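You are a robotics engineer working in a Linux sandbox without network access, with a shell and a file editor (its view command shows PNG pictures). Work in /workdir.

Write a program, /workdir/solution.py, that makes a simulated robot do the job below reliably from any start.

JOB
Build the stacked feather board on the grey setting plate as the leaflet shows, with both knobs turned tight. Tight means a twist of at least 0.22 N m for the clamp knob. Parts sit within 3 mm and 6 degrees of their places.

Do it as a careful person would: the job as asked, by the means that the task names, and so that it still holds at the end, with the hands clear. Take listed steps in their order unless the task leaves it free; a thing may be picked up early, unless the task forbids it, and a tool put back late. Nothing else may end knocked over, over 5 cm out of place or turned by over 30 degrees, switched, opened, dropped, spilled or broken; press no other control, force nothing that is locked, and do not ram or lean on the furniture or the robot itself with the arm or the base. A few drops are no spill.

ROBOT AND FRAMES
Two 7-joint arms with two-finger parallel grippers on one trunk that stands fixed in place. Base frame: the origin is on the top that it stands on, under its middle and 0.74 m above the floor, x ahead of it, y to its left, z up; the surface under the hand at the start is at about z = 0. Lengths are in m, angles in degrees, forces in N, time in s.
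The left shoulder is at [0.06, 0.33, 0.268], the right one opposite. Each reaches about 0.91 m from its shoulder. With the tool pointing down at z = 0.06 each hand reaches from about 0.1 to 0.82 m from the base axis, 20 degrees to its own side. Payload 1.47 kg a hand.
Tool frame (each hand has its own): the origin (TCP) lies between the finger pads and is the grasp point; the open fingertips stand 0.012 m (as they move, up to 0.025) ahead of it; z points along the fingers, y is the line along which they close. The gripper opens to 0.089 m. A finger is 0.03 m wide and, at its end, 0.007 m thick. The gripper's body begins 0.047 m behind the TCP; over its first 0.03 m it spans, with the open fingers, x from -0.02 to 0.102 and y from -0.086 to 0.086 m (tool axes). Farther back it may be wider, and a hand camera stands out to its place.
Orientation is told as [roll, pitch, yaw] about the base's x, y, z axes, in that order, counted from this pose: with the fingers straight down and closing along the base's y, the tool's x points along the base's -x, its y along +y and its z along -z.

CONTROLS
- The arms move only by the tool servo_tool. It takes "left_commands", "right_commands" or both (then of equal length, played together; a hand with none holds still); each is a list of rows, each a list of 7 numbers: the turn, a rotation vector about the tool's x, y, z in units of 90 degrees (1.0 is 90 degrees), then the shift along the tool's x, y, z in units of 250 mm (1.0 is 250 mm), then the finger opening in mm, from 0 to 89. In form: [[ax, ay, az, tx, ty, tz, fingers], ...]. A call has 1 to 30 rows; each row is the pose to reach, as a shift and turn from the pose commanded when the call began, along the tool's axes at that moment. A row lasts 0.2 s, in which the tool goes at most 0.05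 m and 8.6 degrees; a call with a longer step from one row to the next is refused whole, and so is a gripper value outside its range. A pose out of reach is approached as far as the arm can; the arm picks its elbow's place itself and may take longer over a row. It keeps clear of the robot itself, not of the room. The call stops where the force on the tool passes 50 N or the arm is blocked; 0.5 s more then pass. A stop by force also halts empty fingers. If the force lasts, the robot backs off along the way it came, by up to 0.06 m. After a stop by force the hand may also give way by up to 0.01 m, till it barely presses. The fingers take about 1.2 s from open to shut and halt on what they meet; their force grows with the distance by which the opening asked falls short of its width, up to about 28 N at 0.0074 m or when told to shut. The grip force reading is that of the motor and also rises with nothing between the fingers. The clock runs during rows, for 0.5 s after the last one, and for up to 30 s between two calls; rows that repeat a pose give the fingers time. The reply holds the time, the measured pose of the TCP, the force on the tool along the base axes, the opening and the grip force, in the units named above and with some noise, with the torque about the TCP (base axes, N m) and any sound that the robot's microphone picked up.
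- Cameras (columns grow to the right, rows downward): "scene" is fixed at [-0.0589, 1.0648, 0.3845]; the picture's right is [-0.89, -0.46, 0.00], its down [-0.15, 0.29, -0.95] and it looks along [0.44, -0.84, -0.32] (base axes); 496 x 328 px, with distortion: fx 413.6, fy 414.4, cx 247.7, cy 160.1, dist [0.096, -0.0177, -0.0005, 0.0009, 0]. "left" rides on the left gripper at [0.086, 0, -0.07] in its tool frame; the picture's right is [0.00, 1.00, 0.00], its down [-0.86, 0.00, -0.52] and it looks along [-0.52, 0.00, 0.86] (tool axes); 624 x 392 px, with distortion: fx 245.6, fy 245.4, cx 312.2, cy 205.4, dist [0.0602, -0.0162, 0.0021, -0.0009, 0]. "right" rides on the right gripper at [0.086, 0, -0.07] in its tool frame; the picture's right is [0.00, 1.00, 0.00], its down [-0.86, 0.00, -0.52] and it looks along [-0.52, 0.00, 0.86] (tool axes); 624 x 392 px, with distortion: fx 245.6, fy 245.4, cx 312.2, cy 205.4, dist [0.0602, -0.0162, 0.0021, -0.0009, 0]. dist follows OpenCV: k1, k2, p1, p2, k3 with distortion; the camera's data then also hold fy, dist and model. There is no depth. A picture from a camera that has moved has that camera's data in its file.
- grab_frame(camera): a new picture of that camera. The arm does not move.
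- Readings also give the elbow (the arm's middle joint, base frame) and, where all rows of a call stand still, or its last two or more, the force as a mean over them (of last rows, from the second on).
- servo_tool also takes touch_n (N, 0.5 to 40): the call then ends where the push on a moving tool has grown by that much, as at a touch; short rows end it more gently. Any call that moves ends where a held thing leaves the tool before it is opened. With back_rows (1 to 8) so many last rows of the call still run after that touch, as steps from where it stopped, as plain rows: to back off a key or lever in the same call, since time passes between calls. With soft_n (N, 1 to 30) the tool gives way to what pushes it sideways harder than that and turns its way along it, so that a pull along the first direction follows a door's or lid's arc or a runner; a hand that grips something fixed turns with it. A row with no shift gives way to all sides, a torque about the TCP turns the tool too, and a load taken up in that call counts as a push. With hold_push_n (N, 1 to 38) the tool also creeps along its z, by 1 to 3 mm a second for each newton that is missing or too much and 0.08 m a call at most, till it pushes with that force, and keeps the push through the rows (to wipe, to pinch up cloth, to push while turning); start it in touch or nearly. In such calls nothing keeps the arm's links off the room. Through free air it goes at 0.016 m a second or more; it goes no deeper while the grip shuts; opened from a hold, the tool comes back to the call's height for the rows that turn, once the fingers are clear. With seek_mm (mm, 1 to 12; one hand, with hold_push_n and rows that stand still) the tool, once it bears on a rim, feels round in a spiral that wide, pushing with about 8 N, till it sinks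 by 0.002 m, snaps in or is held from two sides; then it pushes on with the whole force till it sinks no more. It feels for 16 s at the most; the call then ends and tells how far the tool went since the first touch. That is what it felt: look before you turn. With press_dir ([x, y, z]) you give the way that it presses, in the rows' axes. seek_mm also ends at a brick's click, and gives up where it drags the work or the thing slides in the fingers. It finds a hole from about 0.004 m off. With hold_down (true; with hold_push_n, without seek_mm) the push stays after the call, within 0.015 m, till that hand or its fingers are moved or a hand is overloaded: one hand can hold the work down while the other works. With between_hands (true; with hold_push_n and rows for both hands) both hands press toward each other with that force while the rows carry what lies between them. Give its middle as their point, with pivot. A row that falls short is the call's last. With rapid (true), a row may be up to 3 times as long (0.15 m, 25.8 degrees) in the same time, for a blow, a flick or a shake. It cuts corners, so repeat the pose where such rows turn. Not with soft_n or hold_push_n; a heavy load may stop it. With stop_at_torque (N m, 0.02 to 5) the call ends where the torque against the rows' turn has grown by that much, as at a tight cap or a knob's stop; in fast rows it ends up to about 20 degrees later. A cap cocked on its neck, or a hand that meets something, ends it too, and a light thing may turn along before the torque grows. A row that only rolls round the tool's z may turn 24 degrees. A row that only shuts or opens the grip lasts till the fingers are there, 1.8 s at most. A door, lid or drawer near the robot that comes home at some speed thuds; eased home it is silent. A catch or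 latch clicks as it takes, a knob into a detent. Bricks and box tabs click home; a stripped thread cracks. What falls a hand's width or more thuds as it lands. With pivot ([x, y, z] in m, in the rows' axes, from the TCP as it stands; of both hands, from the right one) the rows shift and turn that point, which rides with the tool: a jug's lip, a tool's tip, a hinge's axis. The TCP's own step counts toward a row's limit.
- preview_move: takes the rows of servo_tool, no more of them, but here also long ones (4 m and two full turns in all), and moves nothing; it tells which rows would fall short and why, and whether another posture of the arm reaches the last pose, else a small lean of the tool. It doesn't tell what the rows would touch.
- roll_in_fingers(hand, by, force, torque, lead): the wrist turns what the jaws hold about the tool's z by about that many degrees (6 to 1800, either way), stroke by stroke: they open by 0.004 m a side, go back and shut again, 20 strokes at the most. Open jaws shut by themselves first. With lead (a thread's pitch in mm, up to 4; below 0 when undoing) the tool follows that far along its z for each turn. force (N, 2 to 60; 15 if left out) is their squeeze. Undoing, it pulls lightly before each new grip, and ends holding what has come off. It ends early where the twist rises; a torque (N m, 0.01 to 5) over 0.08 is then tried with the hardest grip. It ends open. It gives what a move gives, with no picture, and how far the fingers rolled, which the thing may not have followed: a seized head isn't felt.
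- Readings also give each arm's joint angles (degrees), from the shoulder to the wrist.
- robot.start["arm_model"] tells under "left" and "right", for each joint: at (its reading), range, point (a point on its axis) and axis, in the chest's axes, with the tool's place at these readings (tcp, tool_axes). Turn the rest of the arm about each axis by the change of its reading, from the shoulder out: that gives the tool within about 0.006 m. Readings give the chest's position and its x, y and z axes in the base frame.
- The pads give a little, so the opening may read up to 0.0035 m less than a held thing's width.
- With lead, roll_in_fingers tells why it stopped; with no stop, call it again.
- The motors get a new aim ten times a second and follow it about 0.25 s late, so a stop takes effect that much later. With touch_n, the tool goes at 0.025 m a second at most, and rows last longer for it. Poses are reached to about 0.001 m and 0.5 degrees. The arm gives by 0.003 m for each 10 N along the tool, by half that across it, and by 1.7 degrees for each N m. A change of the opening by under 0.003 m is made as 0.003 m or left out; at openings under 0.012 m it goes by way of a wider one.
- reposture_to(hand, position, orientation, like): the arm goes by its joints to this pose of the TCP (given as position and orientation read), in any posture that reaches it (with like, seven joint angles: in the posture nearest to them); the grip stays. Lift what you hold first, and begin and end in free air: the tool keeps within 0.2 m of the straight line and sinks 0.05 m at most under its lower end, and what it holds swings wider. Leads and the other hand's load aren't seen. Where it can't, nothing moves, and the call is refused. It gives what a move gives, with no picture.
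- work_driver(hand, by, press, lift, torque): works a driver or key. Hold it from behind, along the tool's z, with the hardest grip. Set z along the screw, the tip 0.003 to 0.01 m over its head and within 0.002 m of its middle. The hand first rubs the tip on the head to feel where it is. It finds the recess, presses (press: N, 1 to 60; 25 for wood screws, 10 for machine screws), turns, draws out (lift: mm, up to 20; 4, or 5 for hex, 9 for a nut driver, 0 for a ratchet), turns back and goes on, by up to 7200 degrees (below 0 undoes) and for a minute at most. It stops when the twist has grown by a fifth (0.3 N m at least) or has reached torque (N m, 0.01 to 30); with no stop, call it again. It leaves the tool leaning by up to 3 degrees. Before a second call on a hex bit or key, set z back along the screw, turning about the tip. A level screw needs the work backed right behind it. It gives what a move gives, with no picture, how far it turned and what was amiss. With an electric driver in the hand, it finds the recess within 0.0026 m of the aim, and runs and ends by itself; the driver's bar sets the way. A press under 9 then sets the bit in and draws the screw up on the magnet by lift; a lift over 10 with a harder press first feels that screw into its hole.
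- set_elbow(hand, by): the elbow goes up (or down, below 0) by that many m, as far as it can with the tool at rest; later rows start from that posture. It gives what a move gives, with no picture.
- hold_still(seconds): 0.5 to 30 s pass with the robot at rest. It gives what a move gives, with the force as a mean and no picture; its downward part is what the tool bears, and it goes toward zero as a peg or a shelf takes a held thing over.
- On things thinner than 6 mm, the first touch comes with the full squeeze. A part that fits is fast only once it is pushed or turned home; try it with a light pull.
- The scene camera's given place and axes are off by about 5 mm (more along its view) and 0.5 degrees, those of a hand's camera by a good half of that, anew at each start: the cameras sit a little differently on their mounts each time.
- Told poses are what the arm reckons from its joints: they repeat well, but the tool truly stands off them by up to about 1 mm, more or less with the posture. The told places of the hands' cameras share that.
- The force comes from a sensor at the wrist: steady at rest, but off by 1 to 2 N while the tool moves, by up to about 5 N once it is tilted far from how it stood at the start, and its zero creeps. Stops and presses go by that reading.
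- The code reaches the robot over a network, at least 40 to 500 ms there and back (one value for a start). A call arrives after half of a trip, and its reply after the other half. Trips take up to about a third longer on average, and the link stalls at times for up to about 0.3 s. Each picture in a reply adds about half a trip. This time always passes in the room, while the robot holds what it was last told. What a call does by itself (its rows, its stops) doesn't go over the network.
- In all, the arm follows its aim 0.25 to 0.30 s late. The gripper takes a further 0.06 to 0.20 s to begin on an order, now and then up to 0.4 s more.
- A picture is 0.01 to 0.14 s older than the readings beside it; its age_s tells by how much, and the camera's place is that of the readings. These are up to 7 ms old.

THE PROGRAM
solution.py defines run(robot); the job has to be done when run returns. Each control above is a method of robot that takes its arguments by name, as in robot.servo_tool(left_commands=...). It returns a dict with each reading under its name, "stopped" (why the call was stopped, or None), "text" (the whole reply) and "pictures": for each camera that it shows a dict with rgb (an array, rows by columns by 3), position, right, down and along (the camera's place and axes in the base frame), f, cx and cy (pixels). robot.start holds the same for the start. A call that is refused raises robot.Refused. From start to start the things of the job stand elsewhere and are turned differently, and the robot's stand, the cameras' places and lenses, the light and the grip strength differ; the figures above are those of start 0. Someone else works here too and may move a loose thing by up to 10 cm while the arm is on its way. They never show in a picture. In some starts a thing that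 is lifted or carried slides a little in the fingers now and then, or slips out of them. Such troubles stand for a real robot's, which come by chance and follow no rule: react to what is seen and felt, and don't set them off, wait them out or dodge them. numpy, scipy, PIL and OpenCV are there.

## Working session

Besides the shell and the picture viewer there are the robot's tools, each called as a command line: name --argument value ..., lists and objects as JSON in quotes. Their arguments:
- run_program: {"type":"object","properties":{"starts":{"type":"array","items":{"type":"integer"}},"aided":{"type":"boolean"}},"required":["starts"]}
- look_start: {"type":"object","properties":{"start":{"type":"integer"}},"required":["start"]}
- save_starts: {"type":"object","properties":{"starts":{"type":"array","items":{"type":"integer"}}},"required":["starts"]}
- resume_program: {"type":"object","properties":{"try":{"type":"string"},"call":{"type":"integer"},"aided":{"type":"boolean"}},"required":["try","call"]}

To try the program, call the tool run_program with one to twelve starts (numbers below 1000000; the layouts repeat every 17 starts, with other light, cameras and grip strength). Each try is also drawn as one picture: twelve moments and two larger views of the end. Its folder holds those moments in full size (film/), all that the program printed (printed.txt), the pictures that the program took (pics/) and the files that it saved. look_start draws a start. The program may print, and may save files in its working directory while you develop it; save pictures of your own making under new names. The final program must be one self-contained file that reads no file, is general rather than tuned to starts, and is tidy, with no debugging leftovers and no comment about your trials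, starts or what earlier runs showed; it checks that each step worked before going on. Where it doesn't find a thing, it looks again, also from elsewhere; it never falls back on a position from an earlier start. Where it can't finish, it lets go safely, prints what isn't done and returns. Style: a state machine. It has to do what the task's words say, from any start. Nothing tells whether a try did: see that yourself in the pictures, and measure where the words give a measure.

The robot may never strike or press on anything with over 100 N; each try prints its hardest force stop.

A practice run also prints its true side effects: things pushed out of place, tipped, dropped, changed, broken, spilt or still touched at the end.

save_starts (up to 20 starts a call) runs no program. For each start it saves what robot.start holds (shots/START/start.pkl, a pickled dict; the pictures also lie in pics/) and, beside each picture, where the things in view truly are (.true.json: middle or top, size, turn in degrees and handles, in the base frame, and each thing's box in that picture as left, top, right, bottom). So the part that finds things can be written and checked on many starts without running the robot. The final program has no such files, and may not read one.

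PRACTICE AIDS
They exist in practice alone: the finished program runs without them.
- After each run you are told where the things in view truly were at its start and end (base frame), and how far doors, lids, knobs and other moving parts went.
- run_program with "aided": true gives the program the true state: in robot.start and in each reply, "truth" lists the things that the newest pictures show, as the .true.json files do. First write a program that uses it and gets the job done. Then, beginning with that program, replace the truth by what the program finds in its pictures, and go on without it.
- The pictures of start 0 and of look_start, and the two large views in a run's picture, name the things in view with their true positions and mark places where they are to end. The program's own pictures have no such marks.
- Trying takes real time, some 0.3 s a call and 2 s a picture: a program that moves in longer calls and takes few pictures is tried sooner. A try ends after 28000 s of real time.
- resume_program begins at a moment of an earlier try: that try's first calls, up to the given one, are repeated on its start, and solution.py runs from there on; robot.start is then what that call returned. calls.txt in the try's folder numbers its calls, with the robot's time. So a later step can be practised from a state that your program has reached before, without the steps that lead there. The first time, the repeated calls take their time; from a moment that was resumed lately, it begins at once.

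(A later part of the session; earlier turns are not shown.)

run_program --starts '[119,120,121,122,123,124,125,126,127,128]'

```text
start 119: the program ran to its end; ended at 1422 s after 743 calls; force stops 0; side effects: none; picture: runs/055_start119/film.png
truly, at the start (base frame, m): mitre bar middle [0.441, 0.225, 0.045], turned -91.0 degrees; feather board body middle [0.232, 0.51, 0.01], turned -99.0 degrees; feather middle [0.392, -0.022, 0.008], turned 152.0 degrees; feather middle [0.503, 0.154, 0.008], turned -108.0 degrees; feather middle [0.339, 0.053, 0.008], turned -179.0 degrees; feather middle [0.137, -0.213, 0.008], turned 116.0 degrees; feather middle [0.188, 0.163, 0.008], turned -107.0 degrees; feather board body middle [0.433, 0.463, 0.01], turned 103.0 degrees; feather middle [0.055, -0.098, 0.008], turned 60.0 degrees; feather middle [0.417, 0.066, 0.008], turned -73.0 degrees; feather middle [0.187, 0.038, 0.008], turned 179.0 degrees; feather middle [0.27, -0.007, 0.008], turned 37.0 degrees; feather middle [0.498, -0.103, 0.008], turned 166.0 degrees; spacer middle [0.224, 0.242, 0.014], turned -171.0 degrees; spacer middle [0.488, 0.291, 0.014], turned -143.0 degrees; clamp knob middle [0.324, -0.211, 0.013], turned 79.0 degrees
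truly, at the end (base frame, m): mitre bar middle [0.35, 0.22, 0.053], turned -90.0 degrees; feather board body middle [0.343, 0.22, 0.028], turned -90.0 degrees; feather middle [0.289, 0.284, 0.076], turned -91.0 degrees; feather middle [0.289, 0.284, 0.029], turned -91.0 degrees; feather middle [0.289, 0.188, 0.029], turned -91.0 degrees; feather middle [0.289, 0.156, 0.076], turned -91.0 degrees; feather middle [0.289, 0.252, 0.029], turned -91.0 degrees; feather board body middle [0.342, 0.22, 0.074], turned -90.0 degrees; feather middle [0.289, 0.188, 0.076], turned -91.0 degrees; feather middle [0.289, 0.22, 0.029], turned -91.0 degrees; feather middle [0.289, 0.252, 0.076], turned -91.0 degrees; feather middle [0.289, 0.156, 0.029], turned -90.0 degrees; feather middle [0.289, 0.22, 0.076], turned -91.0 degrees; spacer middle [0.35, 0.298, 0.051], turned -143.0 degrees; spacer middle [0.35, 0.142, 0.051], turned -173.0 degrees; clamp knob middle [0.35, 0.299, 0.096], turned 106.0 degrees
line_up: the body has slid in the fingers
lower: the feather has slid in the fingers
approach: the right arm has no clear route
take: the fingers met something beside the body
line_up: the feather has slid in the fingers
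The feather board is built.

start 120: the program ran to its end; ended at 1169 s after 673 calls; force stops 0; side effects: none; picture: runs/055_start120/film.png
truly, at the start (base frame, m): mitre bar middle [0.463, 0.31, 0.045], turned -85.0 degrees; feather board body middle [0.219, 0.496, 0.01], turned 37.0 degrees; feather middle [0.522, -0.13, 0.008], turned 85.0 degrees; feather middle [0.211, 0.354, 0.008], turned -71.0 degrees; feather middle [0.343, 0.042, 0.008], turned 68.0 degrees; feather middle [0.473, -0.05, 0.008], turned 174.0 degrees; feather middle [0.224, -0.089, 0.008], turned -52.0 degrees; feather board body middle [0.415, 0.524, 0.01], turned -99.0 degrees; feather middle [0.317, -0.138, 0.008], turned 16.0 degrees; feather middle [0.482, 0.14, 0.008], turned 166.0 degrees; feather middle [0.207, 0.106, 0.008], turned -24.0 degrees; feather middle [0.619, 0.044, 0.008], turned 129.0 degrees; feather middle [0.389, -0.078, 0.008], turned -178.0 degrees; spacer middle [0.446, 0.014, 0.014], turned 41.0 degrees; spacer middle [0.417, 0.078, 0.014], turned 53.0 degrees; clamp knob middle [0.161, 0.233, 0.013], turned -126.0 degrees
truly, at the end (base frame, m): mitre bar middle [0.35, 0.27, 0.053], turned -90.0 degrees; feather board body middle [0.343, 0.27, 0.074], turned -90.0 degrees; feather middle [0.29, 0.269, 0.076], turned -90.0 degrees; feather middle [0.29, 0.206, 0.029], turned -91.0 degrees; feather middle [0.29, 0.301, 0.076], turned -89.0 degrees; feather middle [0.289, 0.27, 0.029], turned -91.0 degrees; feather middle [0.289, 0.334, 0.029], turned -91.0 degrees; feather board body middle [0.343, 0.27, 0.028], turned -90.0 degrees; feather middle [0.289, 0.333, 0.076], turned -90.0 degrees; feather middle [0.29,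 0.237, 0.076], turned -90.0 degrees; feather middle [0.29, 0.238, 0.029], turned -90.0 degrees; feather middle [0.29, 0.205, 0.076], turned -90.0 degrees; feather middle [0.289, 0.302, 0.029], turned -91.0 degrees; spacer middle [0.35, 0.192, 0.051], turned 38.0 degrees; clamp knob middle [0.349, 0.191, 0.096], turned -134.0 degrees; clamp knob middle [0.351, 0.347, 0.096], turned -27.0 degrees
take: the feather has been moved
The feather board is built.

start 121: the program ran to its end; ended at 1163 s after 693 calls; force stops 0; side effects: none; picture: runs/055_start121/film.png
truly, at the start (base frame, m): mitre bar middle [0.437, 0.291, 0.045], turned -98.0 degrees; feather board body middle [0.14, 0.506, 0.01], turned -137.0 degrees; feather middle [0.499, 0.304, 0.008], turned -15.0 degrees; feather middle [0.213, 0.204, 0.008], turned -1.0 degrees; feather middle [0.356, 0.139, 0.008], turned -177.0 degrees; feather middle [0.559, -0.009, 0.008], turned -59.0 degrees; feather middle [0.203, -0.09, 0.008], turned -37.0 degrees; feather board body middle [0.386, 0.674, 0.01], turned -87.0 degrees; feather middle [0.527, -0.076, 0.008], turned -96.0 degrees; feather middle [0.368, 0.221, 0.008], turned 95.0 degrees; feather middle [0.07, 0.189, 0.008], turned -80.0 degrees; feather middle [0.489, 0.132, 0.008], turned -62.0 degrees; feather middle [0.422, 0.06, 0.008], turned -43.0 degrees; spacer middle [0.333, 0.002, 0.014], turned 90.0 degrees; spacer middle [0.589, 0.12, 0.014], turned -65.0 degrees; clamp knob middle [0.279, 0.111, 0.013], turned 18.0 degrees
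truly, at the end (base frame, m): mitre bar middle [0.35, 0.37, 0.053], turned -90.0 degrees; feather board body middle [0.342, 0.37, 0.074], turned -90.0 degrees; feather middle [0.289, 0.306, 0.029], turned -91.0 degrees; feather middle [0.288, 0.306, 0.076], turned -91.0 degrees; feather middle [0.289, 0.434, 0.029], turned -91.0 degrees; feather middle [0.289, 0.37, 0.029], turned -91.0 degrees; feather middle [0.288, 0.402, 0.076], turned -91.0 degrees; feather board body middle [0.342, 0.37, 0.028], turned -90.0 degrees; feather middle [0.288, 0.338, 0.076], turned -91.0 degrees; feather middle [0.289, 0.338, 0.029], turned -91.0 degrees; feather middle [0.289, 0.37, 0.076], turned -91.0 degrees; feather middle [0.289, 0.402, 0.029], turned -91.0 degrees; feather middle [0.289, 0.434, 0.076], turned -91.0 degrees; clamp knob middle [0.351, 0.292, 0.096], turned 7.0 degrees; clamp knob middle [0.351, 0.447, 0.096], turned -48.0 degrees; leg middle [0.332, -0.636, 0.022], turned -87.0 degrees
The feather board is built.

start 122: the program ran to its end; ended at 1199 s after 604 calls; force stops 0; side effects: none; picture: runs/055_start122/film.png
truly, at the start (base frame, m): mitre bar middle [0.448, 0.202, 0.045], turned -93.0 degrees; feather board body middle [0.229, 0.396, 0.01], turned 20.0 degrees; feather middle [0.508, 0.173, 0.008], turned 152.0 degrees; feather middle [0.255, -0.304, 0.008], turned 135.0 degrees; feather middle [0.259, -0.105, 0.008], turned -162.0 degrees; feather middle [0.614, -0.114, 0.008], turned -49.0 degrees; feather board body middle [0.418, 0.431, 0.01], turned -92.0 degrees; feather middle [0.51, -0.255, 0.008], turned 16.0 degrees; feather middle [0.342, -0.031, 0.008], turned 31.0 degrees; feather middle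 [0.169, 0.234, 0.008], turned -84.0 degrees; feather middle [0.22, -0.006, 0.008], turned 143.0 degrees; feather middle [0.44, 0.043, 0.008], turned 104.0 degrees; spacer middle [0.5, 0.005, 0.014], turned 172.0 degrees; spacer middle [0.635, -0.05, 0.014], turned 173.0 degrees; clamp knob middle [0.429, -0.203, 0.013], turned 131.0 degrees; clamp knob middle [0.487, -0.055, 0.013], turned 165.0 degrees
truly, at the end (base frame, m): mitre bar middle [0.35, 0.17, 0.053], turned -90.0 degrees; feather board body middle [0.343, 0.171, 0.074], turned -90.0 degrees; feather middle [0.289, 0.202, 0.076], turned -90.0 degrees; feather middle [0.288, 0.234, 0.029], turned -90.0 degrees; feather middle [0.289, 0.107, 0.076], turned -91.0 degrees; feather middle [0.288, 0.202, 0.029], turned -91.0 degrees; feather middle [0.289, 0.17, 0.029], turned -90.0 degrees; feather board body middle [0.342, 0.171, 0.028], turned -89.0 degrees; feather middle [0.289, 0.138, 0.076], turned -90.0 degrees; feather middle [0.289, 0.106, 0.029], turned -90.0 degrees; feather middle [0.289, 0.138, 0.029], turned -90.0 degrees; feather middle [0.29, 0.234, 0.076], turned -91.0 degrees; feather middle [0.289, 0.171, 0.076], turned -91.0 degrees; spacer middle [0.35, 0.249, 0.051], turned 172.0 degrees; spacer middle [0.349, 0.093, 0.051], turned -66.0 degrees; clamp knob middle [0.349, 0.093, 0.096], turned 132.0 degrees
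The feather board is built.

start 123: the program ran to its end; ended at 1211 s after 734 calls; force stops 0; side effects: none; picture: runs/055_start123/film.png
truly, at the start (base frame, m): mitre bar middle [0.438, 0.093, 0.045], turned -88.0 degrees; feather board body middle [0.207, 0.284, 0.01], turned 89.0 degrees; feather middle [0.492, -0.024, 0.008], turned -2.0 degrees; feather middle [0.102, -0.17, 0.008], turned -18.0 degrees; feather middle [0.222, 0.058, 0.008], turned -162.0 degrees; feather middle [0.237, -0.123, 0.008], turned -57.0 degrees; feather middle [0.211, -0.205, 0.008], turned 53.0 degrees; feather board body middle [0.38, 0.386, 0.01], turned 67.0 degrees; feather middle [0.497, 0.087, 0.008], turned 171.0 degrees; feather middle [0.292, -0.36, 0.008], turned -10.0 degrees; feather middle [0.427, -0.349, 0.008], turned -103.0 degrees; feather middle [0.296, -0.216, 0.008], turned -126.0 degrees; feather middle [0.327, -0.113, 0.008], turned -106.0 degrees; spacer middle [0.545, -0.306, 0.014], turned -4.0 degrees; spacer middle [0.362, -0.221, 0.014], turned 114.0 degrees; clamp knob middle [0.461, -0.112, 0.013], turned 70.0 degrees
truly, at the end (base frame, m): mitre bar middle [0.35, 0.12, 0.053], turned -90.0 degrees; feather board body middle [0.343, 0.12, 0.074], turned -90.0 degrees; feather middle [0.289, 0.151, 0.029], turned -90.0 degrees; feather middle [0.289, 0.056, 0.076], turned -91.0 degrees; feather middle [0.29, 0.119, 0.029], turned -90.0 degrees; feather middle [0.289, 0.183, 0.029], turned -91.0 degrees; feather middle [0.289, 0.12, 0.076], turned -91.0 degrees; feather board body middle [0.343, 0.119, 0.028], turned -89.0 degrees; feather middle [0.29, 0.055, 0.029], turned -90.0 degrees; feather middle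 [0.289, 0.087, 0.076], turned -90.0 degrees; feather middle [0.289, 0.152, 0.076], turned -91.0 degrees; feather middle [0.289, 0.184, 0.076], turned -91.0 degrees; feather middle [0.29, 0.087, 0.029], turned -90.0 degrees; spacer middle [0.351, 0.041, 0.051], turned 55.0 degrees; spacer middle [0.35, 0.197, 0.051], turned 145.0 degrees; clamp knob middle [0.351, 0.198, 0.096], turned 63.0 degrees
enter: the feather has slid in the fingers
carry: the left arm was stopped (stopped (left hand): the held thing left the tool; the commanded pose is now the measured one)
The feather board is built.

start 124: the program ran to its end; ended at 1121 s after 709 calls; force stops 0; side effects: none; picture: runs/055_start124/film.png
truly, at the start (base frame, m): mitre bar middle [0.46, 0.478, 0.045], turned -93.0 degrees; feather board body middle [0.2, 0.742, 0.01], turned -53.0 degrees; feather middle [0.121, 0.465, 0.008], turned -122.0 degrees; feather middle [0.265, 0.215, 0.008], turned -87.0 degrees; feather middle [0.346, 0.116, 0.008], turned -137.0 degrees; feather middle [0.203, 0.362, 0.008], turned -2.0 degrees; feather board body middle [0.539, 0.782, 0.01], turned -19.0 degrees; feather middle [0.205, 0.045, 0.008], turned -29.0 degrees; feather middle [0.374, 0.243, 0.008], turned 179.0 degrees; feather middle [0.464, 0.124, 0.008], turned 97.0 degrees; feather middle [0.541, 0.172, 0.008], turned -154.0 degrees; feather middle [0.469, 0.3, 0.008], turned -89.0 degrees; spacer middle [0.499, 0.617, 0.014], turned -9.0 degrees; spacer middle [0.3, 0.31, 0.014], turned 46.0 degrees; clamp knob middle [0.516, 0.045, 0.013], turned 60.0 degrees; clamp knob middle [0.284, 0.009, 0.013], turned -81.0 degrees
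truly, at the end (base frame, m): mitre bar middle [0.35, 0.471, 0.053], turned -90.0 degrees; feather board body middle [0.343, 0.47, 0.028], turned -90.0 degrees; feather middle [0.289, 0.47, 0.076], turned -91.0 degrees; feather middle [0.289, 0.502, 0.076], turned -91.0 degrees; feather middle [0.289, 0.502, 0.029], turned -91.0 degrees; feather middle [0.289, 0.406, 0.029], turned -91.0 degrees; feather middle [0.289, 0.406, 0.076], turned -91.0 degrees; feather board body middle [0.343, 0.47, 0.074], turned -90.0 degrees; feather middle [0.289, 0.534, 0.076], turned -91.0 degrees; feather middle [0.289, 0.438, 0.029], turned -91.0 degrees; feather middle [0.289, 0.438, 0.076], turned -91.0 degrees; feather middle [0.289, 0.534, 0.029], turned -92.0 degrees; feather middle [0.289, 0.47, 0.029], turned -91.0 degrees; spacer middle [0.35, 0.548, 0.051], turned 76.0 degrees; clamp knob middle [0.35, 0.55, 0.096], turned 95.0 degrees; clamp knob middle [0.35, 0.392, 0.096], turned -49.0 degrees
approach: the left arm has no clear route
The feather board is built.

start 125: the program ran to its end; ended at 1450 s after 794 calls; force stops 0; side effects: none; picture: runs/055_start125/film.png
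truly, at the start (base frame, m): mitre bar middle [0.425, 0.271, 0.045], turned -100.0 degrees; feather board body middle [0.153, 0.487, 0.01], turned -89.0 degrees; feather middle [0.246, -0.027, 0.008], turned -52.0 degrees; feather middle [0.136, 0.143, 0.008], turned 115.0 degrees; feather middle [0.184, -0.096, 0.008], turned -89.0 degrees; feather middle [0.265, 0.055, 0.008], turned -176.0 degrees; feather middle [0.546, -0.08, 0.008], turned -93.0 degrees; feather board body middle [0.361, 0.497, 0.01], turned 106.0 degrees; feather middle [0.168, 0.293, 0.008], turned -50.0 degrees; feather middle [0.142, 0.077, 0.008], turned -2.0 degrees; feather middle [0.381, -0.007, 0.008], turned -175.0 degrees; feather middle [0.266, -0.111, 0.008], turned -150.0 degrees; feather middle [0.325, -0.224, 0.008], turned 34.0 degrees; spacer middle [0.424, 0.119, 0.014], turned 169.0 degrees; spacer middle [0.091, -0.032, 0.014], turned -123.0 degrees; clamp knob middle [0.367, 0.084, 0.013], turned -35.0 degrees
truly, at the end (base frame, m): mitre bar middle [0.3, 0.22, 0.053], turned -90.0 degrees; feather board body middle [0.293, 0.22, 0.074], turned -90.0 degrees; feather middle [0.239, 0.188, 0.029], turned -91.0 degrees; feather middle [0.239, 0.188, 0.076], turned -91.0 degrees; feather middle [0.24, 0.284, 0.029], turned -91.0 degrees; feather middle [0.239, 0.252, 0.029], turned -91.0 degrees; feather middle [0.239, 0.155, 0.076], turned -89.0 degrees; feather board body middle [0.293, 0.22, 0.028], turned -90.0 degrees; feather middle [0.239, 0.251, 0.076], turned -90.0 degrees; feather middle [0.239, 0.283, 0.076], turned -90.0 degrees; feather middle [0.239, 0.156, 0.029], turned -91.0 degrees; feather middle [0.24, 0.22, 0.029], turned -92.0 degrees; feather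 middle [0.239, 0.219, 0.076], turned -90.0 degrees; spacer middle [0.3, 0.142, 0.051], turned -97.0 degrees; clamp knob middle [0.301, 0.142, 0.096], turned -15.0 degrees; clamp knob middle [0.301, 0.298, 0.096], turned -54.0 degrees
line_up: the body has slid in the fingers
approach: the right arm could not bring the feather to its place
line_up: the feather has slid in the fingers
lower: the body has slid in the fingers
carry: the left arm was stopped (stopped (left hand): the held thing left the tool; the commanded pose is now the measured one)
line_up: the feather has slid in the fingers
approach: the right arm could not bring the feather to its place
line_up: the feather has slid in the fingers
The feather board is built.

start 126: the program ran to its end; ended at 1075 s after 631 calls; force stops 0; side effects: none; picture: runs/055_start126/film.png
truly, at the start (base frame, m): mitre bar middle [0.489, 0.125, 0.045], turned -84.0 degrees; feather board body middle [0.264, 0.364, 0.01], turned -91.0 degrees; feather middle [0.173, 0.087, 0.008], turned 98.0 degrees; feather middle [0.288, -0.166, 0.008], turned 32.0 degrees; feather middle [0.24, -0.063, 0.008], turned 42.0 degrees; feather middle [0.546, -0.328, 0.008], turned -157.0 degrees; feather middle [0.328, -0.261, 0.008], turned 109.0 degrees; feather board body middle [0.421, 0.406, 0.01], turned -105.0 degrees; feather middle [0.435, -0.249, 0.008], turned -58.0 degrees; feather middle [0.494, -0.141, 0.008], turned -41.0 degrees; feather middle [0.35, -0.093, 0.008], turned 103.0 degrees; feather middle [0.478, -0.022, 0.008], turned -15.0 degrees; feather middle [0.527, -0.25, 0.008], turned -49.0 degrees; spacer middle [0.17, 0.018, 0.014], turned -114.0 degrees; spacer middle [0.157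, -0.161, 0.014], turned 149.0 degrees; clamp knob middle [0.397, -0.16, 0.013], turned 17.0 degrees
truly, at the end (base frame, m): mitre bar middle [0.35, 0.12, 0.053], turned -90.0 degrees; feather board body middle [0.343, 0.119, 0.074], turned -90.0 degrees; feather middle [0.289, 0.183, 0.076], turned -91.0 degrees; feather middle [0.29, 0.087, 0.029], turned -91.0 degrees; feather middle [0.29, 0.087, 0.076], turned -91.0 degrees; feather middle [0.29, 0.055, 0.029], turned -91.0 degrees; feather board body middle [0.344, 0.119, 0.028], turned -90.0 degrees; feather middle [0.29, 0.183, 0.029], turned -91.0 degrees; feather middle [0.29, 0.151, 0.029], turned -91.0 degrees; feather middle [0.29, 0.151, 0.076], turned -92.0 degrees; feather middle [0.29, 0.119, 0.029], turned -90.0 degrees; feather middle [0.289, 0.119, 0.076], turned -92.0 degrees; spacer middle [0.35, 0.041, 0.051], turned 177.0 degrees; clamp knob middle [0.351, 0.198, 0.096], turned 23.0 degrees; clamp knob middle [0.35, 0.041, 0.096], turned -50.0 degrees; pusher handle middle [0.33, -0.62, 0.092], turned -90.0 degrees
take: the feather has been moved
The feather board is built.

start 127: the program ran to its end; ended at 1114 s after 619 calls; force stops 0; side effects: none; picture: runs/055_start127/film.png
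truly, at the start (base frame, m): mitre bar middle [0.451, -0.015, 0.045], turned -79.0 degrees; feather board body middle [0.187, 0.188, 0.01], turned -98.0 degrees; feather middle [0.238, -0.186, 0.008], turned -128.0 degrees; feather middle [0.351, -0.328, 0.008], turned -86.0 degrees; feather middle [0.461, -0.216, 0.008], turned -34.0 degrees; feather board body middle [0.377, 0.203, 0.01], turned -41.0 degrees; feather middle [0.158, -0.15, 0.008], turned 18.0 degrees; feather middle [0.518, -0.335, 0.008], turned -42.0 degrees; feather middle [0.279, -0.268, 0.008], turned 102.0 degrees; feather middle [0.189, -0.429, 0.008], turned 126.0 degrees; feather middle [0.3, -0.398, 0.008], turned -175.0 degrees; spacer middle [0.454, -0.482, 0.014], turned -156.0 degrees; spacer middle [0.512, 0.041, 0.014], turned 81.0 degrees; clamp knob middle [0.425, -0.291, 0.013], turned -14.0 degrees; clamp knob middle [0.191, -0.337, 0.013], turned -14.0 degrees; feather board leaflet middle [0.644, -0.03, 0.133], turned -90.0 degrees
truly, at the end (base frame, m): mitre bar middle [0.35, -0.03, 0.053], turned -90.0 degrees; feather board body middle [0.343, -0.03, 0.074], turned -90.0 degrees; feather middle [0.29, 0.034, 0.076], turned -91.0 degrees; feather middle [0.29, 0.002, 0.076], turned -91.0 degrees; feather middle [0.289, -0.093, 0.029], turned -92.0 degrees; feather middle [0.289, 0.003, 0.029], turned -92.0 degrees; feather middle [0.29, -0.029, 0.029], turned -91.0 degrees; feather board body middle [0.343, -0.03, 0.028], turned -90.0 degrees; feather middle [0.29, -0.03, 0.076], turned -91.0 degrees; feather middle [0.29, -0.061, 0.029], turned -92.0 degrees; feather middle [0.29, -0.062, 0.076], turned -91.0 degrees; feather middle [0.289, -0.094, 0.076],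 turned -91.0 degrees; feather middle [0.29, 0.035, 0.029], turned -92.0 degrees; spacer middle [0.35, 0.048, 0.051], turned -97.0 degrees; spacer middle [0.35, -0.108, 0.051], turned 107.0 degrees; clamp knob middle [0.351, 0.048, 0.096], turned -15.0 degrees
take: the spacer has been moved
The feather board is built.

start 128: the program ran to its end; ended at 1091 s after 631 calls; force stops 0; side effects: none; picture: runs/055_start128/film.png
truly, at the start (base frame, m): mitre bar middle [0.457, 0.625, 0.045], turned -104.0 degrees; feather board body middle [0.119, 0.697, 0.01], turned -7.0 degrees; feather middle [0.224, 0.442, 0.008], turned 38.0 degrees; feather middle [0.325, 0.223, 0.008], turned -24.0 degrees; feather middle [0.098, 0.422, 0.008], turned -45.0 degrees; feather middle [0.302, 0.373, 0.008], turned 17.0 degrees; feather middle [0.141, 0.257, 0.008], turned 157.0 degrees; feather board body middle [0.412, 0.842, 0.01], turned -86.0 degrees; feather middle [0.501, 0.322, 0.008], turned 21.0 degrees; feather middle [0.398, 0.196, 0.008], turned -173.0 degrees; feather middle [0.408, 0.335, 0.008], turned 151.0 degrees; feather middle [0.241, 0.118, 0.008], turned 139.0 degrees; spacer middle [0.437, 0.418, 0.014], turned 41.0 degrees; spacer middle [0.492, 0.466, 0.014], turned -158.0 degrees; clamp knob middle [0.475, 0.218, 0.013], turned 9.0 degrees; clamp knob middle [0.586, 0.203, 0.013], turned 136.0 degrees
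truly, at the end (base frame, m): mitre bar middle [0.35, 0.57, 0.053], turned -90.0 degrees; feather board body middle [0.343, 0.57, 0.074], turned -91.0 degrees; feather middle [0.29, 0.603, 0.076], turned -91.0 degrees; feather middle [0.289, 0.538, 0.029], turned -91.0 degrees; feather middle [0.288, 0.507, 0.076], turned -92.0 degrees; feather middle [0.288, 0.506, 0.029], turned -91.0 degrees; feather middle [0.289, 0.539, 0.076], turned -92.0 degrees; feather board body middle [0.342, 0.57, 0.028], turned -90.0 degrees; feather middle [0.29, 0.635, 0.076], turned -91.0 degrees; feather middle [0.289, 0.634, 0.029], turned -91.0 degrees; feather middle [0.288, 0.57, 0.029], turned -91.0 degrees; feather middle [0.289, 0.571, 0.076], turned -92.0 degrees; feather middle [0.288, 0.601, 0.029], turned -91.0 degrees; clamp knob middle [0.351, 0.492, 0.096], turned 9.0 degrees; clamp knob middle [0.349, 0.648, 0.096], turned 169.0 degrees; leg middle [0.332, -0.436, 0.022], turned -87.0 degrees
The feather board is built.
```

```bash
cd /workdir; cat dev/endsheet.py; python dev/endsheet.py 055
```

```text
import sys, glob, cv2, numpy as np
run = sys.argv[1]
tiles = []
for d in sorted(glob.glob(f'runs/{run}_start*'), key=lambda s: int(s.split('start')[1])):
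    pics = sorted(glob.glob(d + '/pics/*.png'), key=lambda s: int(s.split('/')[-1].split('_')[0]))
    pics = [p for p in pics if 'scene' not in p]
    im = cv2.imread(pics[-1])
    im = cv2.resize(im, (520, 327), interpolation=cv2.INTER_AREA)
    cv2.putText(im, d.split('_')[1] + ' ' + pics[-1].split('/')[-1], (5, 18), 0, 0.6, (0, 255, 255), 2)
    tiles.append(im)
while len(tiles) % 3: tiles.append(np.zeros_like(tiles[0]))
cv2.imwrite('v/a.png', np.vstack([np.hstack(tiles[i:i + 3]) for i in range(0, len(tiles), 3)]))
```

View /workdir/v/a.png

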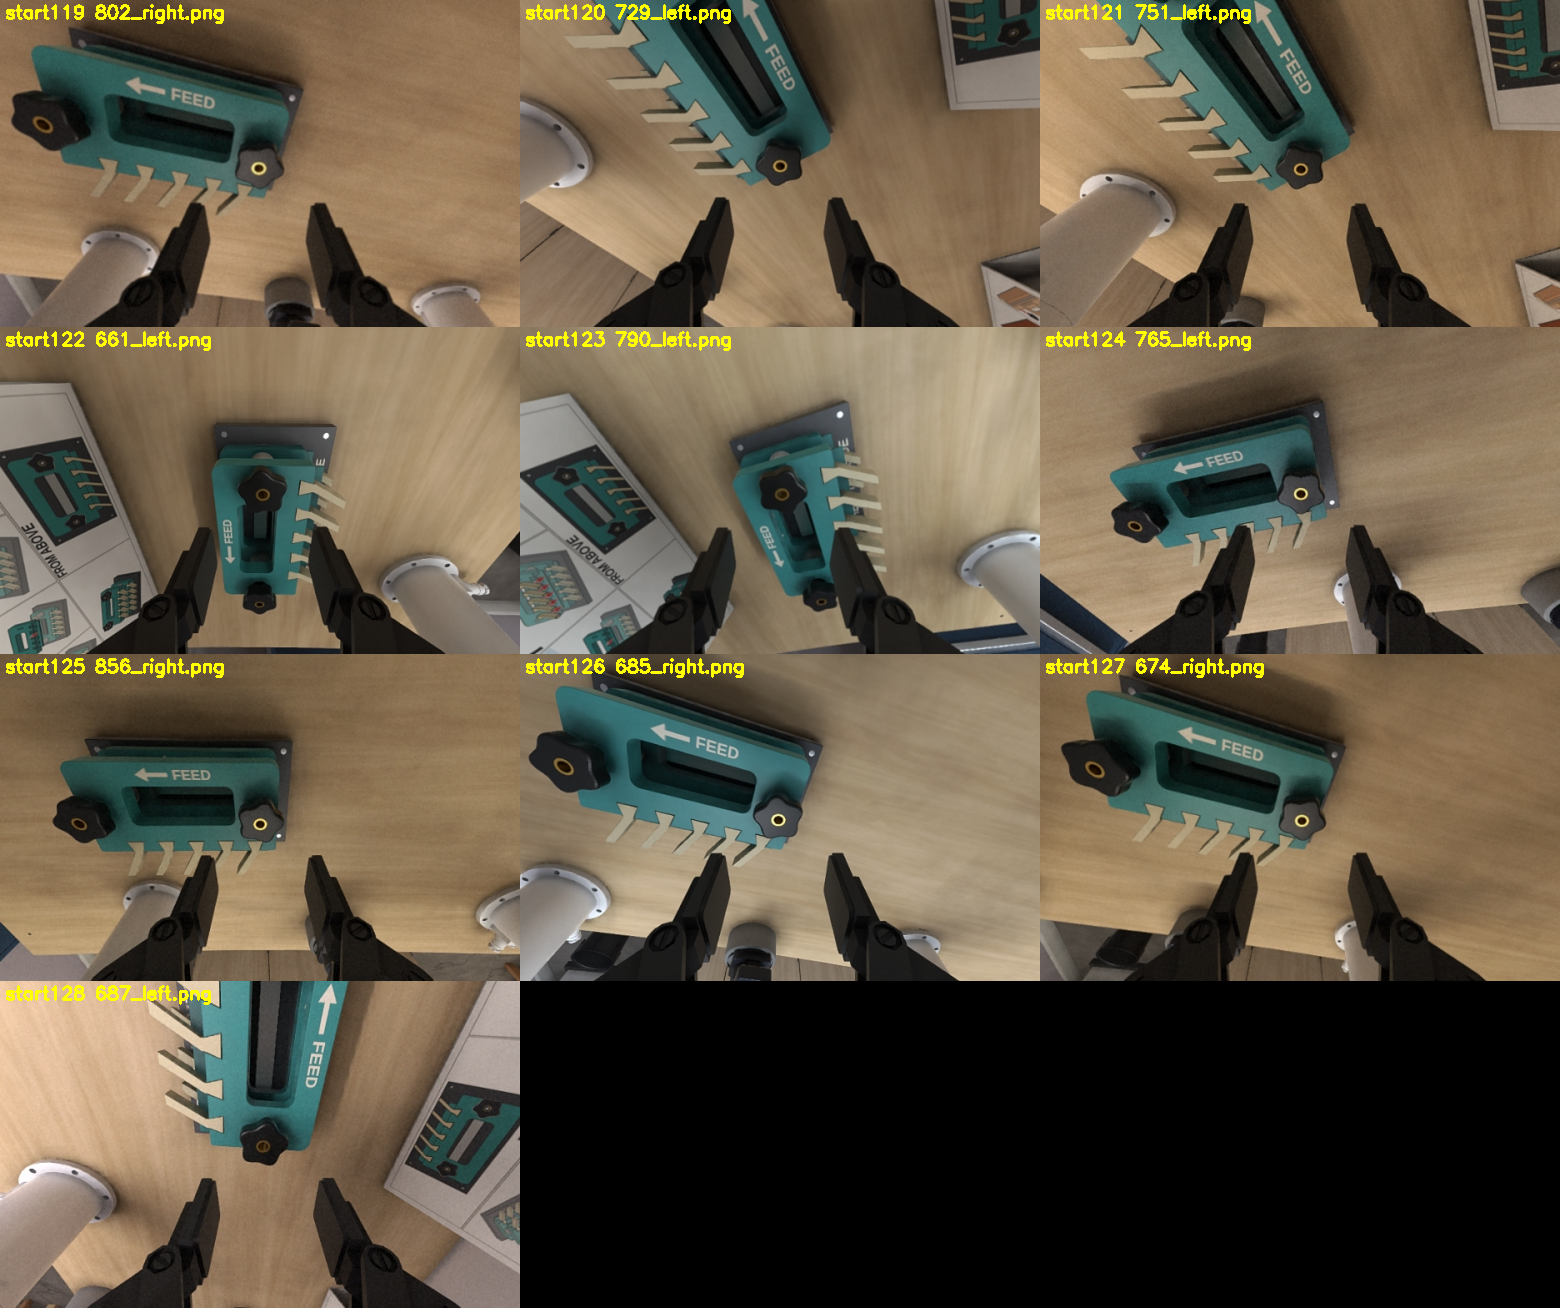

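run_program --starts '[129,130,131,132,133,134,135]'

```text
start 129: the program ran to its end; ended at 1113 s after 655 calls; force stops 0; side effects: none; picture: runs/056_start129/film.png
truly, at the start (base frame, m): mitre bar middle [0.447, 0.592, 0.045], turned -88.0 degrees; feather board body middle [0.154, 0.808, 0.01], turned -102.0 degrees; feather middle [0.372, 0.345, 0.008], turned -22.0 degrees; feather middle [0.147, 0.598, 0.008], turned -100.0 degrees; feather middle [0.44, 0.289, 0.008], turned -116.0 degrees; feather middle [0.305, 0.222, 0.008], turned -23.0 degrees; feather middle [0.164, 0.483, 0.008], turned -155.0 degrees; feather board body middle [0.39, 0.837, 0.01], turned -105.0 degrees; feather middle [0.142, 0.267, 0.008], turned 178.0 degrees; feather middle [0.441, 0.113, 0.008], turned -109.0 degrees; feather middle [0.536, 0.175, 0.008], turned 78.0 degrees; feather middle [0.35, 0.095, 0.008], turned 175.0 degrees; feather middle [0.254, 0.355, 0.008], turned -103.0 degrees; spacer middle [0.222, 0.508, 0.014], turned 93.0 degrees; spacer middle [0.492, 0.643, 0.014], turned 178.0 degrees; clamp knob middle [0.483, 0.415, 0.013], turned 88.0 degrees
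truly, at the end (base frame, m): mitre bar middle [0.35, 0.57, 0.053], turned -90.0 degrees; feather board body middle [0.342, 0.57, 0.074], turned -90.0 degrees; feather middle [0.289, 0.507, 0.029], turned -92.0 degrees; feather middle [0.289, 0.57, 0.029], turned -91.0 degrees; feather middle [0.289, 0.603, 0.029], turned -92.0 degrees; feather middle [0.289, 0.634, 0.076], turned -91.0 degrees; feather middle [0.289, 0.538, 0.076], turned -91.0 degrees; feather board body middle [0.342, 0.57, 0.028], turned -90.0 degrees; feather middle [0.288, 0.506, 0.076], turned -91.0 degrees; feather middle [0.289, 0.539, 0.029], turned -91.0 degrees; feather middle [0.289, 0.602, 0.076], turned -91.0 degrees; feather middle [0.289, 0.635, 0.029], turned -91.0 degrees; feather middle [0.289, 0.57, 0.076], turned -91.0 degrees; spacer middle [0.35, 0.648, 0.051], turned 92.0 degrees; clamp knob middle [0.35, 0.493, 0.096], turned 58.0 degrees; clamp knob middle [0.351, 0.649, 0.096], turned 57.0 degrees
take: the feather is out of reach this way
The feather board is built.

start 130: the program ran to its end; ended at 1394 s after 654 calls; force stops 0; side effects: none; picture: runs/056_start130/film.png
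truly, at the start (base frame, m): mitre bar middle [0.456, 0.042, 0.045], turned -100.0 degrees; feather board body middle [0.261, 0.302, 0.01], turned 170.0 degrees; feather middle [0.392, -0.193, 0.008], turned -89.0 degrees; feather middle [0.226, 0.1, 0.008], turned -15.0 degrees; feather middle [0.359, -0.075, 0.008], turned 80.0 degrees; feather middle [0.346, -0.304, 0.008], turned -64.0 degrees; feather board body middle [0.514, 0.393, 0.01], turned -152.0 degrees; feather middle [0.209, -0.263, 0.008], turned 74.0 degrees; feather middle [0.275, -0.178, 0.008], turned 15.0 degrees; feather middle [0.569, -0.354, 0.008], turned -176.0 degrees; feather middle [0.505, -0.279, 0.008], turned -145.0 degrees; feather middle [0.241, -0.398, 0.008], turned -99.0 degrees; spacer middle [0.22, -0.027, 0.014], turned 91.0 degrees; clamp knob middle [0.346, -0.374, 0.013], turned -52.0 degrees; clamp knob middle [0.438, -0.127, 0.013], turned -142.0 degrees; handle knob middle [0.33, -0.573, 0.076], turned -90.0 degrees
truly, at the end (base frame, m): mitre bar middle [0.35, 0.071, 0.053], turned -90.0 degrees; feather board body middle [0.342, 0.07, 0.028], turned -90.0 degrees; feather middle [0.288, 0.039, 0.076], turned -91.0 degrees; feather middle [0.288, 0.07, 0.029], turned -91.0 degrees; feather middle [0.288, 0.038, 0.029], turned -91.0 degrees; feather middle [0.289, 0.102, 0.076], turned -91.0 degrees; feather middle [0.288, 0.006, 0.029], turned -91.0 degrees; feather board body middle [0.342, 0.07, 0.074], turned -90.0 degrees; feather middle [0.288, 0.07, 0.076], turned -91.0 degrees; feather middle [0.29, 0.135, 0.076], turned -92.0 degrees; feather middle [0.289, 0.102, 0.029], turned -91.0 degrees; feather middle [0.289, 0.134, 0.029], turned -91.0 degrees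; feather middle [0.288, 0.007, 0.076], turned -92.0 degrees; spacer middle [0.35, -0.008, 0.051], turned -143.0 degrees; spacer middle [0.35, 0.148, 0.051], turned 89.0 degrees; clamp knob middle [0.351, 0.148, 0.096], turned -16.0 degrees
take: the spacer has been moved
The feather board is built.

start 131: the program ran to its end; ended at 1693 s after 839 calls; force stops 0; side effects: none; picture: runs/056_start131/film.png
truly, at the start (base frame, m): mitre bar middle [0.392, 0.234, 0.045], turned -87.0 degrees; feather board body middle [0.213, 0.482, 0.01], turned -124.0 degrees; feather middle [0.074, 0.071, 0.008], turned 48.0 degrees; feather middle [0.376, -0.024, 0.008], turned 151.0 degrees; feather middle [0.125, -0.1, 0.008], turned -119.0 degrees; feather middle [0.23, -0.07, 0.008], turned 122.0 degrees; feather middle [0.179, -0.224, 0.008], turned 104.0 degrees; feather board body middle [0.401, 0.504, 0.01], turned -102.0 degrees; feather middle [0.403, -0.132, 0.008], turned 57.0 degrees; feather middle [0.269, 0.053, 0.008], turned 138.0 degrees; feather middle [0.607, -0.053, 0.008], turned 103.0 degrees; feather middle [0.479, -0.063, 0.008], turned -153.0 degrees; feather middle [0.307, -0.14, 0.008], turned -139.0 degrees; spacer middle [0.178, 0.237, 0.014], turned -163.0 degrees; spacer middle [0.364, 0.045, 0.014], turned 46.0 degrees; clamp knob middle [0.455, 0.208, 0.013], turned -155.0 degrees
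truly, at the end (base frame, m): mitre bar middle [0.3, 0.219, 0.053], turned -90.0 degrees; feather board body middle [0.293, 0.219, 0.074], turned -90.0 degrees; feather middle [0.24, 0.187, 0.076], turned -91.0 degrees; feather middle [0.24, 0.155, 0.029], turned -91.0 degrees; feather middle [0.24, 0.251, 0.029], turned -91.0 degrees; feather middle [0.239, 0.187, 0.029], turned -91.0 degrees; feather middle [0.239, 0.155, 0.076], turned -91.0 degrees; feather board body middle [0.293, 0.219, 0.028], turned -90.0 degrees; feather middle [0.239, 0.251, 0.076], turned -91.0 degrees; feather middle [0.24, 0.282, 0.076], turned -90.0 degrees; feather middle [0.239, 0.219, 0.076], turned -91.0 degrees; feather middle [0.24, 0.22, 0.029], turned -92.0 degrees; feather middle [0.241, 0.283, 0.029], turned -91.0 degrees; spacer middle [0.3, 0.141, 0.051], turned -66.0 degrees; clamp knob middle [0.299, 0.142, 0.096], turned 167.0 degrees; clamp knob middle [0.301, 0.297, 0.096], turned -21.0 degrees
approach: the right arm could not bring the feather to its place
enter: the feather has slid in the fingers
line_up: the feather has slid in the fingers
lower: the spacer has slid in the fingers
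line_up: the body has slid in the fingers
approach: the right arm could not bring the feather to its place
take: the feather is out of reach this way
carry: the left arm was stopped (stopped (left hand): the held thing left the tool; the commanded pose is now the measured one)
set_down: the feather does not stand where it was put
The feather board is built.

start 132: the program ran to its end; ended at 1284 s after 753 calls; force stops 0; side effects: none; picture: runs/056_start132/film.png
truly, at the start (base frame, m): mitre bar middle [0.423, 0.236, 0.045], turned -102.0 degrees; feather board body middle [0.125, 0.485, 0.01], turned 10.0 degrees; feather middle [0.108, 0.152, 0.008], turned -64.0 degrees; feather middle [0.175, -0.22, 0.008], turned 75.0 degrees; feather middle [0.171, -0.02, 0.008], turned -107.0 degrees; feather middle [0.355, 0.058, 0.008], turned 122.0 degrees; feather middle [0.437, -0.247, 0.008], turned -105.0 degrees; feather board body middle [0.378, 0.497, 0.01], turned 178.0 degrees; feather middle [0.13, 0.051, 0.008], turned -42.0 degrees; feather middle [0.19, 0.213, 0.008], turned -125.0 degrees; feather middle [0.26, -0.034, 0.008], turned -4.0 degrees; feather middle [0.373, -0.149, 0.008], turned -115.0 degrees; feather middle [0.259, -0.218, 0.008], turned 57.0 degrees; spacer middle [0.428, 0.089, 0.014], turned -159.0 degrees; spacer middle [0.326, -0.005, 0.014], turned -128.0 degrees; clamp knob middle [0.338, -0.083, 0.013], turned -85.0 degrees
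truly, at the end (base frame, m): mitre bar middle [0.3, 0.22, 0.053], turned -90.0 degrees; feather board body middle [0.294, 0.22, 0.074], turned -90.0 degrees; feather middle [0.24, 0.187, 0.076], turned -90.0 degrees; feather middle [0.24, 0.155, 0.076], turned -90.0 degrees; feather middle [0.239, 0.284, 0.029], turned -92.0 degrees; feather middle [0.239, 0.188, 0.029], turned -91.0 degrees; feather middle [0.239, 0.22, 0.029], turned -91.0 degrees; feather board body middle [0.292, 0.22, 0.028], turned -90.0 degrees; feather middle [0.239, 0.156, 0.029], turned -91.0 degrees; feather middle [0.24, 0.251, 0.076], turned -90.0 degrees; feather middle [0.24, 0.219, 0.076], turned -90.0 degrees; feather middle [0.239, 0.252, 0.029], turned -92.0 degrees; feather middle [0.24, 0.283, 0.076], turned -90.0 degrees; spacer middle [0.3, 0.142, 0.051], turned -67.0 degrees; clamp knob middle [0.3, 0.297, 0.096], turned -86.0 degrees; clamp knob middle [0.299, 0.142, 0.096], turned 172.0 degrees
take: the left hand was stopped (stopped in row 7 (left hand): the held thing left the tool; the commanded pose is now the measured one)
line_up: the feather has slid in the fingers
take: the feather has been moved
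line_up: the feather has slid in the fingers
approach: the right arm has no clear route
The feather board is built.

start 133: the program ran to its end; ended at 1238 s after 689 calls; force stops 0; side effects: none; picture: runs/056_start133/film.png
truly, at the start (base frame, m): mitre bar middle [0.436, 0.296, 0.045], turned -93.0 degrees; feather board body middle [0.197, 0.519, 0.01], turned -65.0 degrees; feather middle [0.246, -0.092, 0.008], turned 5.0 degrees; feather middle [0.175, 0.228, 0.008], turned 9.0 degrees; feather middle [0.282, 0.03, 0.008], turned 170.0 degrees; feather middle [0.47, -0.002, 0.008], turned -68.0 degrees; feather board body middle [0.452, 0.563, 0.01], turned -87.0 degrees; feather middle [0.492, 0.116, 0.008], turned 84.0 degrees; feather middle [0.404, 0.003, 0.008], turned -12.0 degrees; feather middle [0.353, 0.079, 0.008], turned -161.0 degrees; spacer middle [0.369, -0.184, 0.014], turned 57.0 degrees; spacer middle [0.572, -0.073, 0.014], turned -154.0 degrees; clamp knob middle [0.492, 0.348, 0.013], turned 173.0 degrees; clamp knob middle [0.436, -0.195, 0.013], turned -24.0 degrees; feather board leaflet middle [0.647, 0.233, 0.133], turned -91.0 degrees
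truly, at the end (base frame, m): mitre bar middle [0.35, 0.271, 0.053], turned 90.0 degrees; feather board body middle [0.343, 0.271, 0.074], turned -90.0 degrees; feather middle [0.29, 0.303, 0.076], turned -92.0 degrees; feather middle [0.289, 0.271, 0.076], turned -91.0 degrees; feather middle [0.289, 0.335, 0.076], turned -90.0 degrees; feather middle [0.289, 0.207, 0.076], turned -92.0 degrees; feather middle [0.289, 0.334, 0.029], turned -91.0 degrees; feather board body middle [0.343, 0.27, 0.028], turned -90.0 degrees; feather middle [0.289, 0.239, 0.076], turned -91.0 degrees; feather middle [0.29, 0.27, 0.029], turned -91.0 degrees; feather middle [0.289, 0.206, 0.029], turned -91.0 degrees; feather middle [0.289, 0.238, 0.029], turned -91.0 degrees; feather middle [0.289, 0.302, 0.029], turned -91.0 degrees; spacer middle [0.35, 0.348, 0.051], turned 114.0 degrees; spacer middle [0.35, 0.192, 0.051], turned -153.0 degrees; clamp knob middle [0.35, 0.35, 0.096], turned 119.0 degrees
lower: the feather has slid in the fingers
The feather board is built.

start 134: the program ran to its end; ended at 1141 s after 613 calls; force stops 0; side effects: none; picture: runs/056_start134/film.png
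truly, at the start (base frame, m): mitre bar middle [0.442, 0.211, 0.045], turned -96.0 degrees; feather board body middle [0.236, 0.507, 0.01], turned -146.0 degrees; feather middle [0.272, 0.043, 0.008], turned 16.0 degrees; feather middle [0.395, -0.238, 0.008], turned 22.0 degrees; feather middle [0.278, -0.063, 0.008], turned 143.0 degrees; feather middle [0.486, 0.032, 0.008], turned 102.0 degrees; feather middle [0.24, -0.166, 0.008], turned -116.0 degrees; feather board body middle [0.45, 0.438, 0.01], turned -104.0 degrees; feather middle [0.446, -0.15, 0.008], turned -54.0 degrees; feather middle [0.349, 0.008, 0.008], turned 117.0 degrees; feather middle [0.198, 0.191, 0.008], turned 142.0 degrees; feather middle [0.601, -0.072, 0.008], turned 116.0 degrees; feather middle [0.245, -0.265, 0.008], turned 25.0 degrees; spacer middle [0.499, 0.097, 0.014], turned 68.0 degrees; spacer middle [0.181, 0.292, 0.014], turned 149.0 degrees; clamp knob middle [0.455, -0.054, 0.013], turned -52.0 degrees
truly, at the end (base frame, m): mitre bar middle [0.35, 0.221, 0.053], turned 90.0 degrees; feather board body middle [0.343, 0.22, 0.074], turned -90.0 degrees; feather middle [0.289, 0.22, 0.029], turned -91.0 degrees; feather middle [0.29, 0.188, 0.029], turned -91.0 degrees; feather middle [0.29, 0.22, 0.076], turned -90.0 degrees; feather middle [0.289, 0.156, 0.029], turned -91.0 degrees; feather middle [0.289, 0.284, 0.029], turned -91.0 degrees; feather board body middle [0.343, 0.22, 0.028], turned -90.0 degrees; feather middle [0.289, 0.252, 0.029], turned -91.0 degrees; feather middle [0.29, 0.251, 0.076], turned -90.0 degrees; feather middle [0.29, 0.283, 0.076], turned -90.0 degrees; feather middle [0.29, 0.188, 0.076], turned -90.0 degrees; feather middle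 [0.29, 0.156, 0.076], turned -91.0 degrees; spacer middle [0.35, 0.142, 0.051], turned 175.0 degrees; clamp knob middle [0.351, 0.298, 0.096], turned -49.0 degrees; clamp knob middle [0.349, 0.142, 0.096], turned -158.0 degrees
take: the feather has been moved
The feather board is built.

start 135: the program ran to its end; ended at 1037 s after 602 calls; force stops 0; side effects: none; picture: runs/056_start135/film.png
truly, at the start (base frame, m): mitre bar middle [0.453, 0.276, 0.045], turned -89.0 degrees; feather middle [0.296, 0.089, 0.008], turned 148.0 degrees; feather middle [0.191, 0.356, 0.008], turned 44.0 degrees; feather middle [0.45, 0.051, 0.008], turned 134.0 degrees; feather middle [0.408, -0.052, 0.008], turned 55.0 degrees; feather board body middle [0.336, 0.535, 0.01], turned 59.0 degrees; feather middle [0.5, 0.337, 0.008], turned 178.0 degrees; feather middle [0.217, 0.038, 0.008], turned -162.0 degrees; feather middle [0.21, 0.233, 0.008], turned 96.0 degrees; feather middle [0.511, -0.041, 0.008], turned 3.0 degrees; feather middle [0.099, -0.019, 0.008], turned -71.0 degrees; spacer middle [0.391, -0.223, 0.014], turned -133.0 degrees; spacer middle [0.303, -0.08, 0.014], turned 7.0 degrees; clamp knob middle [0.331, 0.017, 0.013], turned 111.0 degrees; clamp knob middle [0.408, 0.13, 0.013], turned 103.0 degrees; feather board leaflet middle [0.644, 0.27, 0.133], turned -90.0 degrees
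truly, at the end (base frame, m): mitre bar middle [0.35, 0.27, 0.053], turned -90.0 degrees; feather board body middle [0.343, 0.27, 0.028], turned -90.0 degrees; feather middle [0.29, 0.27, 0.029], turned -91.0 degrees; feather middle [0.289, 0.302, 0.076], turned -91.0 degrees; feather middle [0.29, 0.205, 0.029], turned -90.0 degrees; feather middle [0.29, 0.237, 0.029], turned -90.0 degrees; feather middle [0.289, 0.301, 0.029], turned -90.0 degrees; feather board body middle [0.343, 0.27, 0.074], turned -90.0 degrees; feather middle [0.289, 0.238, 0.076], turned -91.0 degrees; feather middle [0.289, 0.334, 0.076], turned -91.0 degrees; feather middle [0.289, 0.27, 0.076], turned -91.0 degrees; feather middle [0.289, 0.333, 0.029], turned -91.0 degrees; feather middle [0.289, 0.206, 0.076], turned -91.0 degrees; spacer middle [0.35, 0.348, 0.051], turned -70.0 degrees; spacer middle [0.35, 0.192, 0.051], turned 37.0 degrees; clamp knob middle [0.35, 0.349, 0.096], turned 118.0 degrees
The feather board is built.
```

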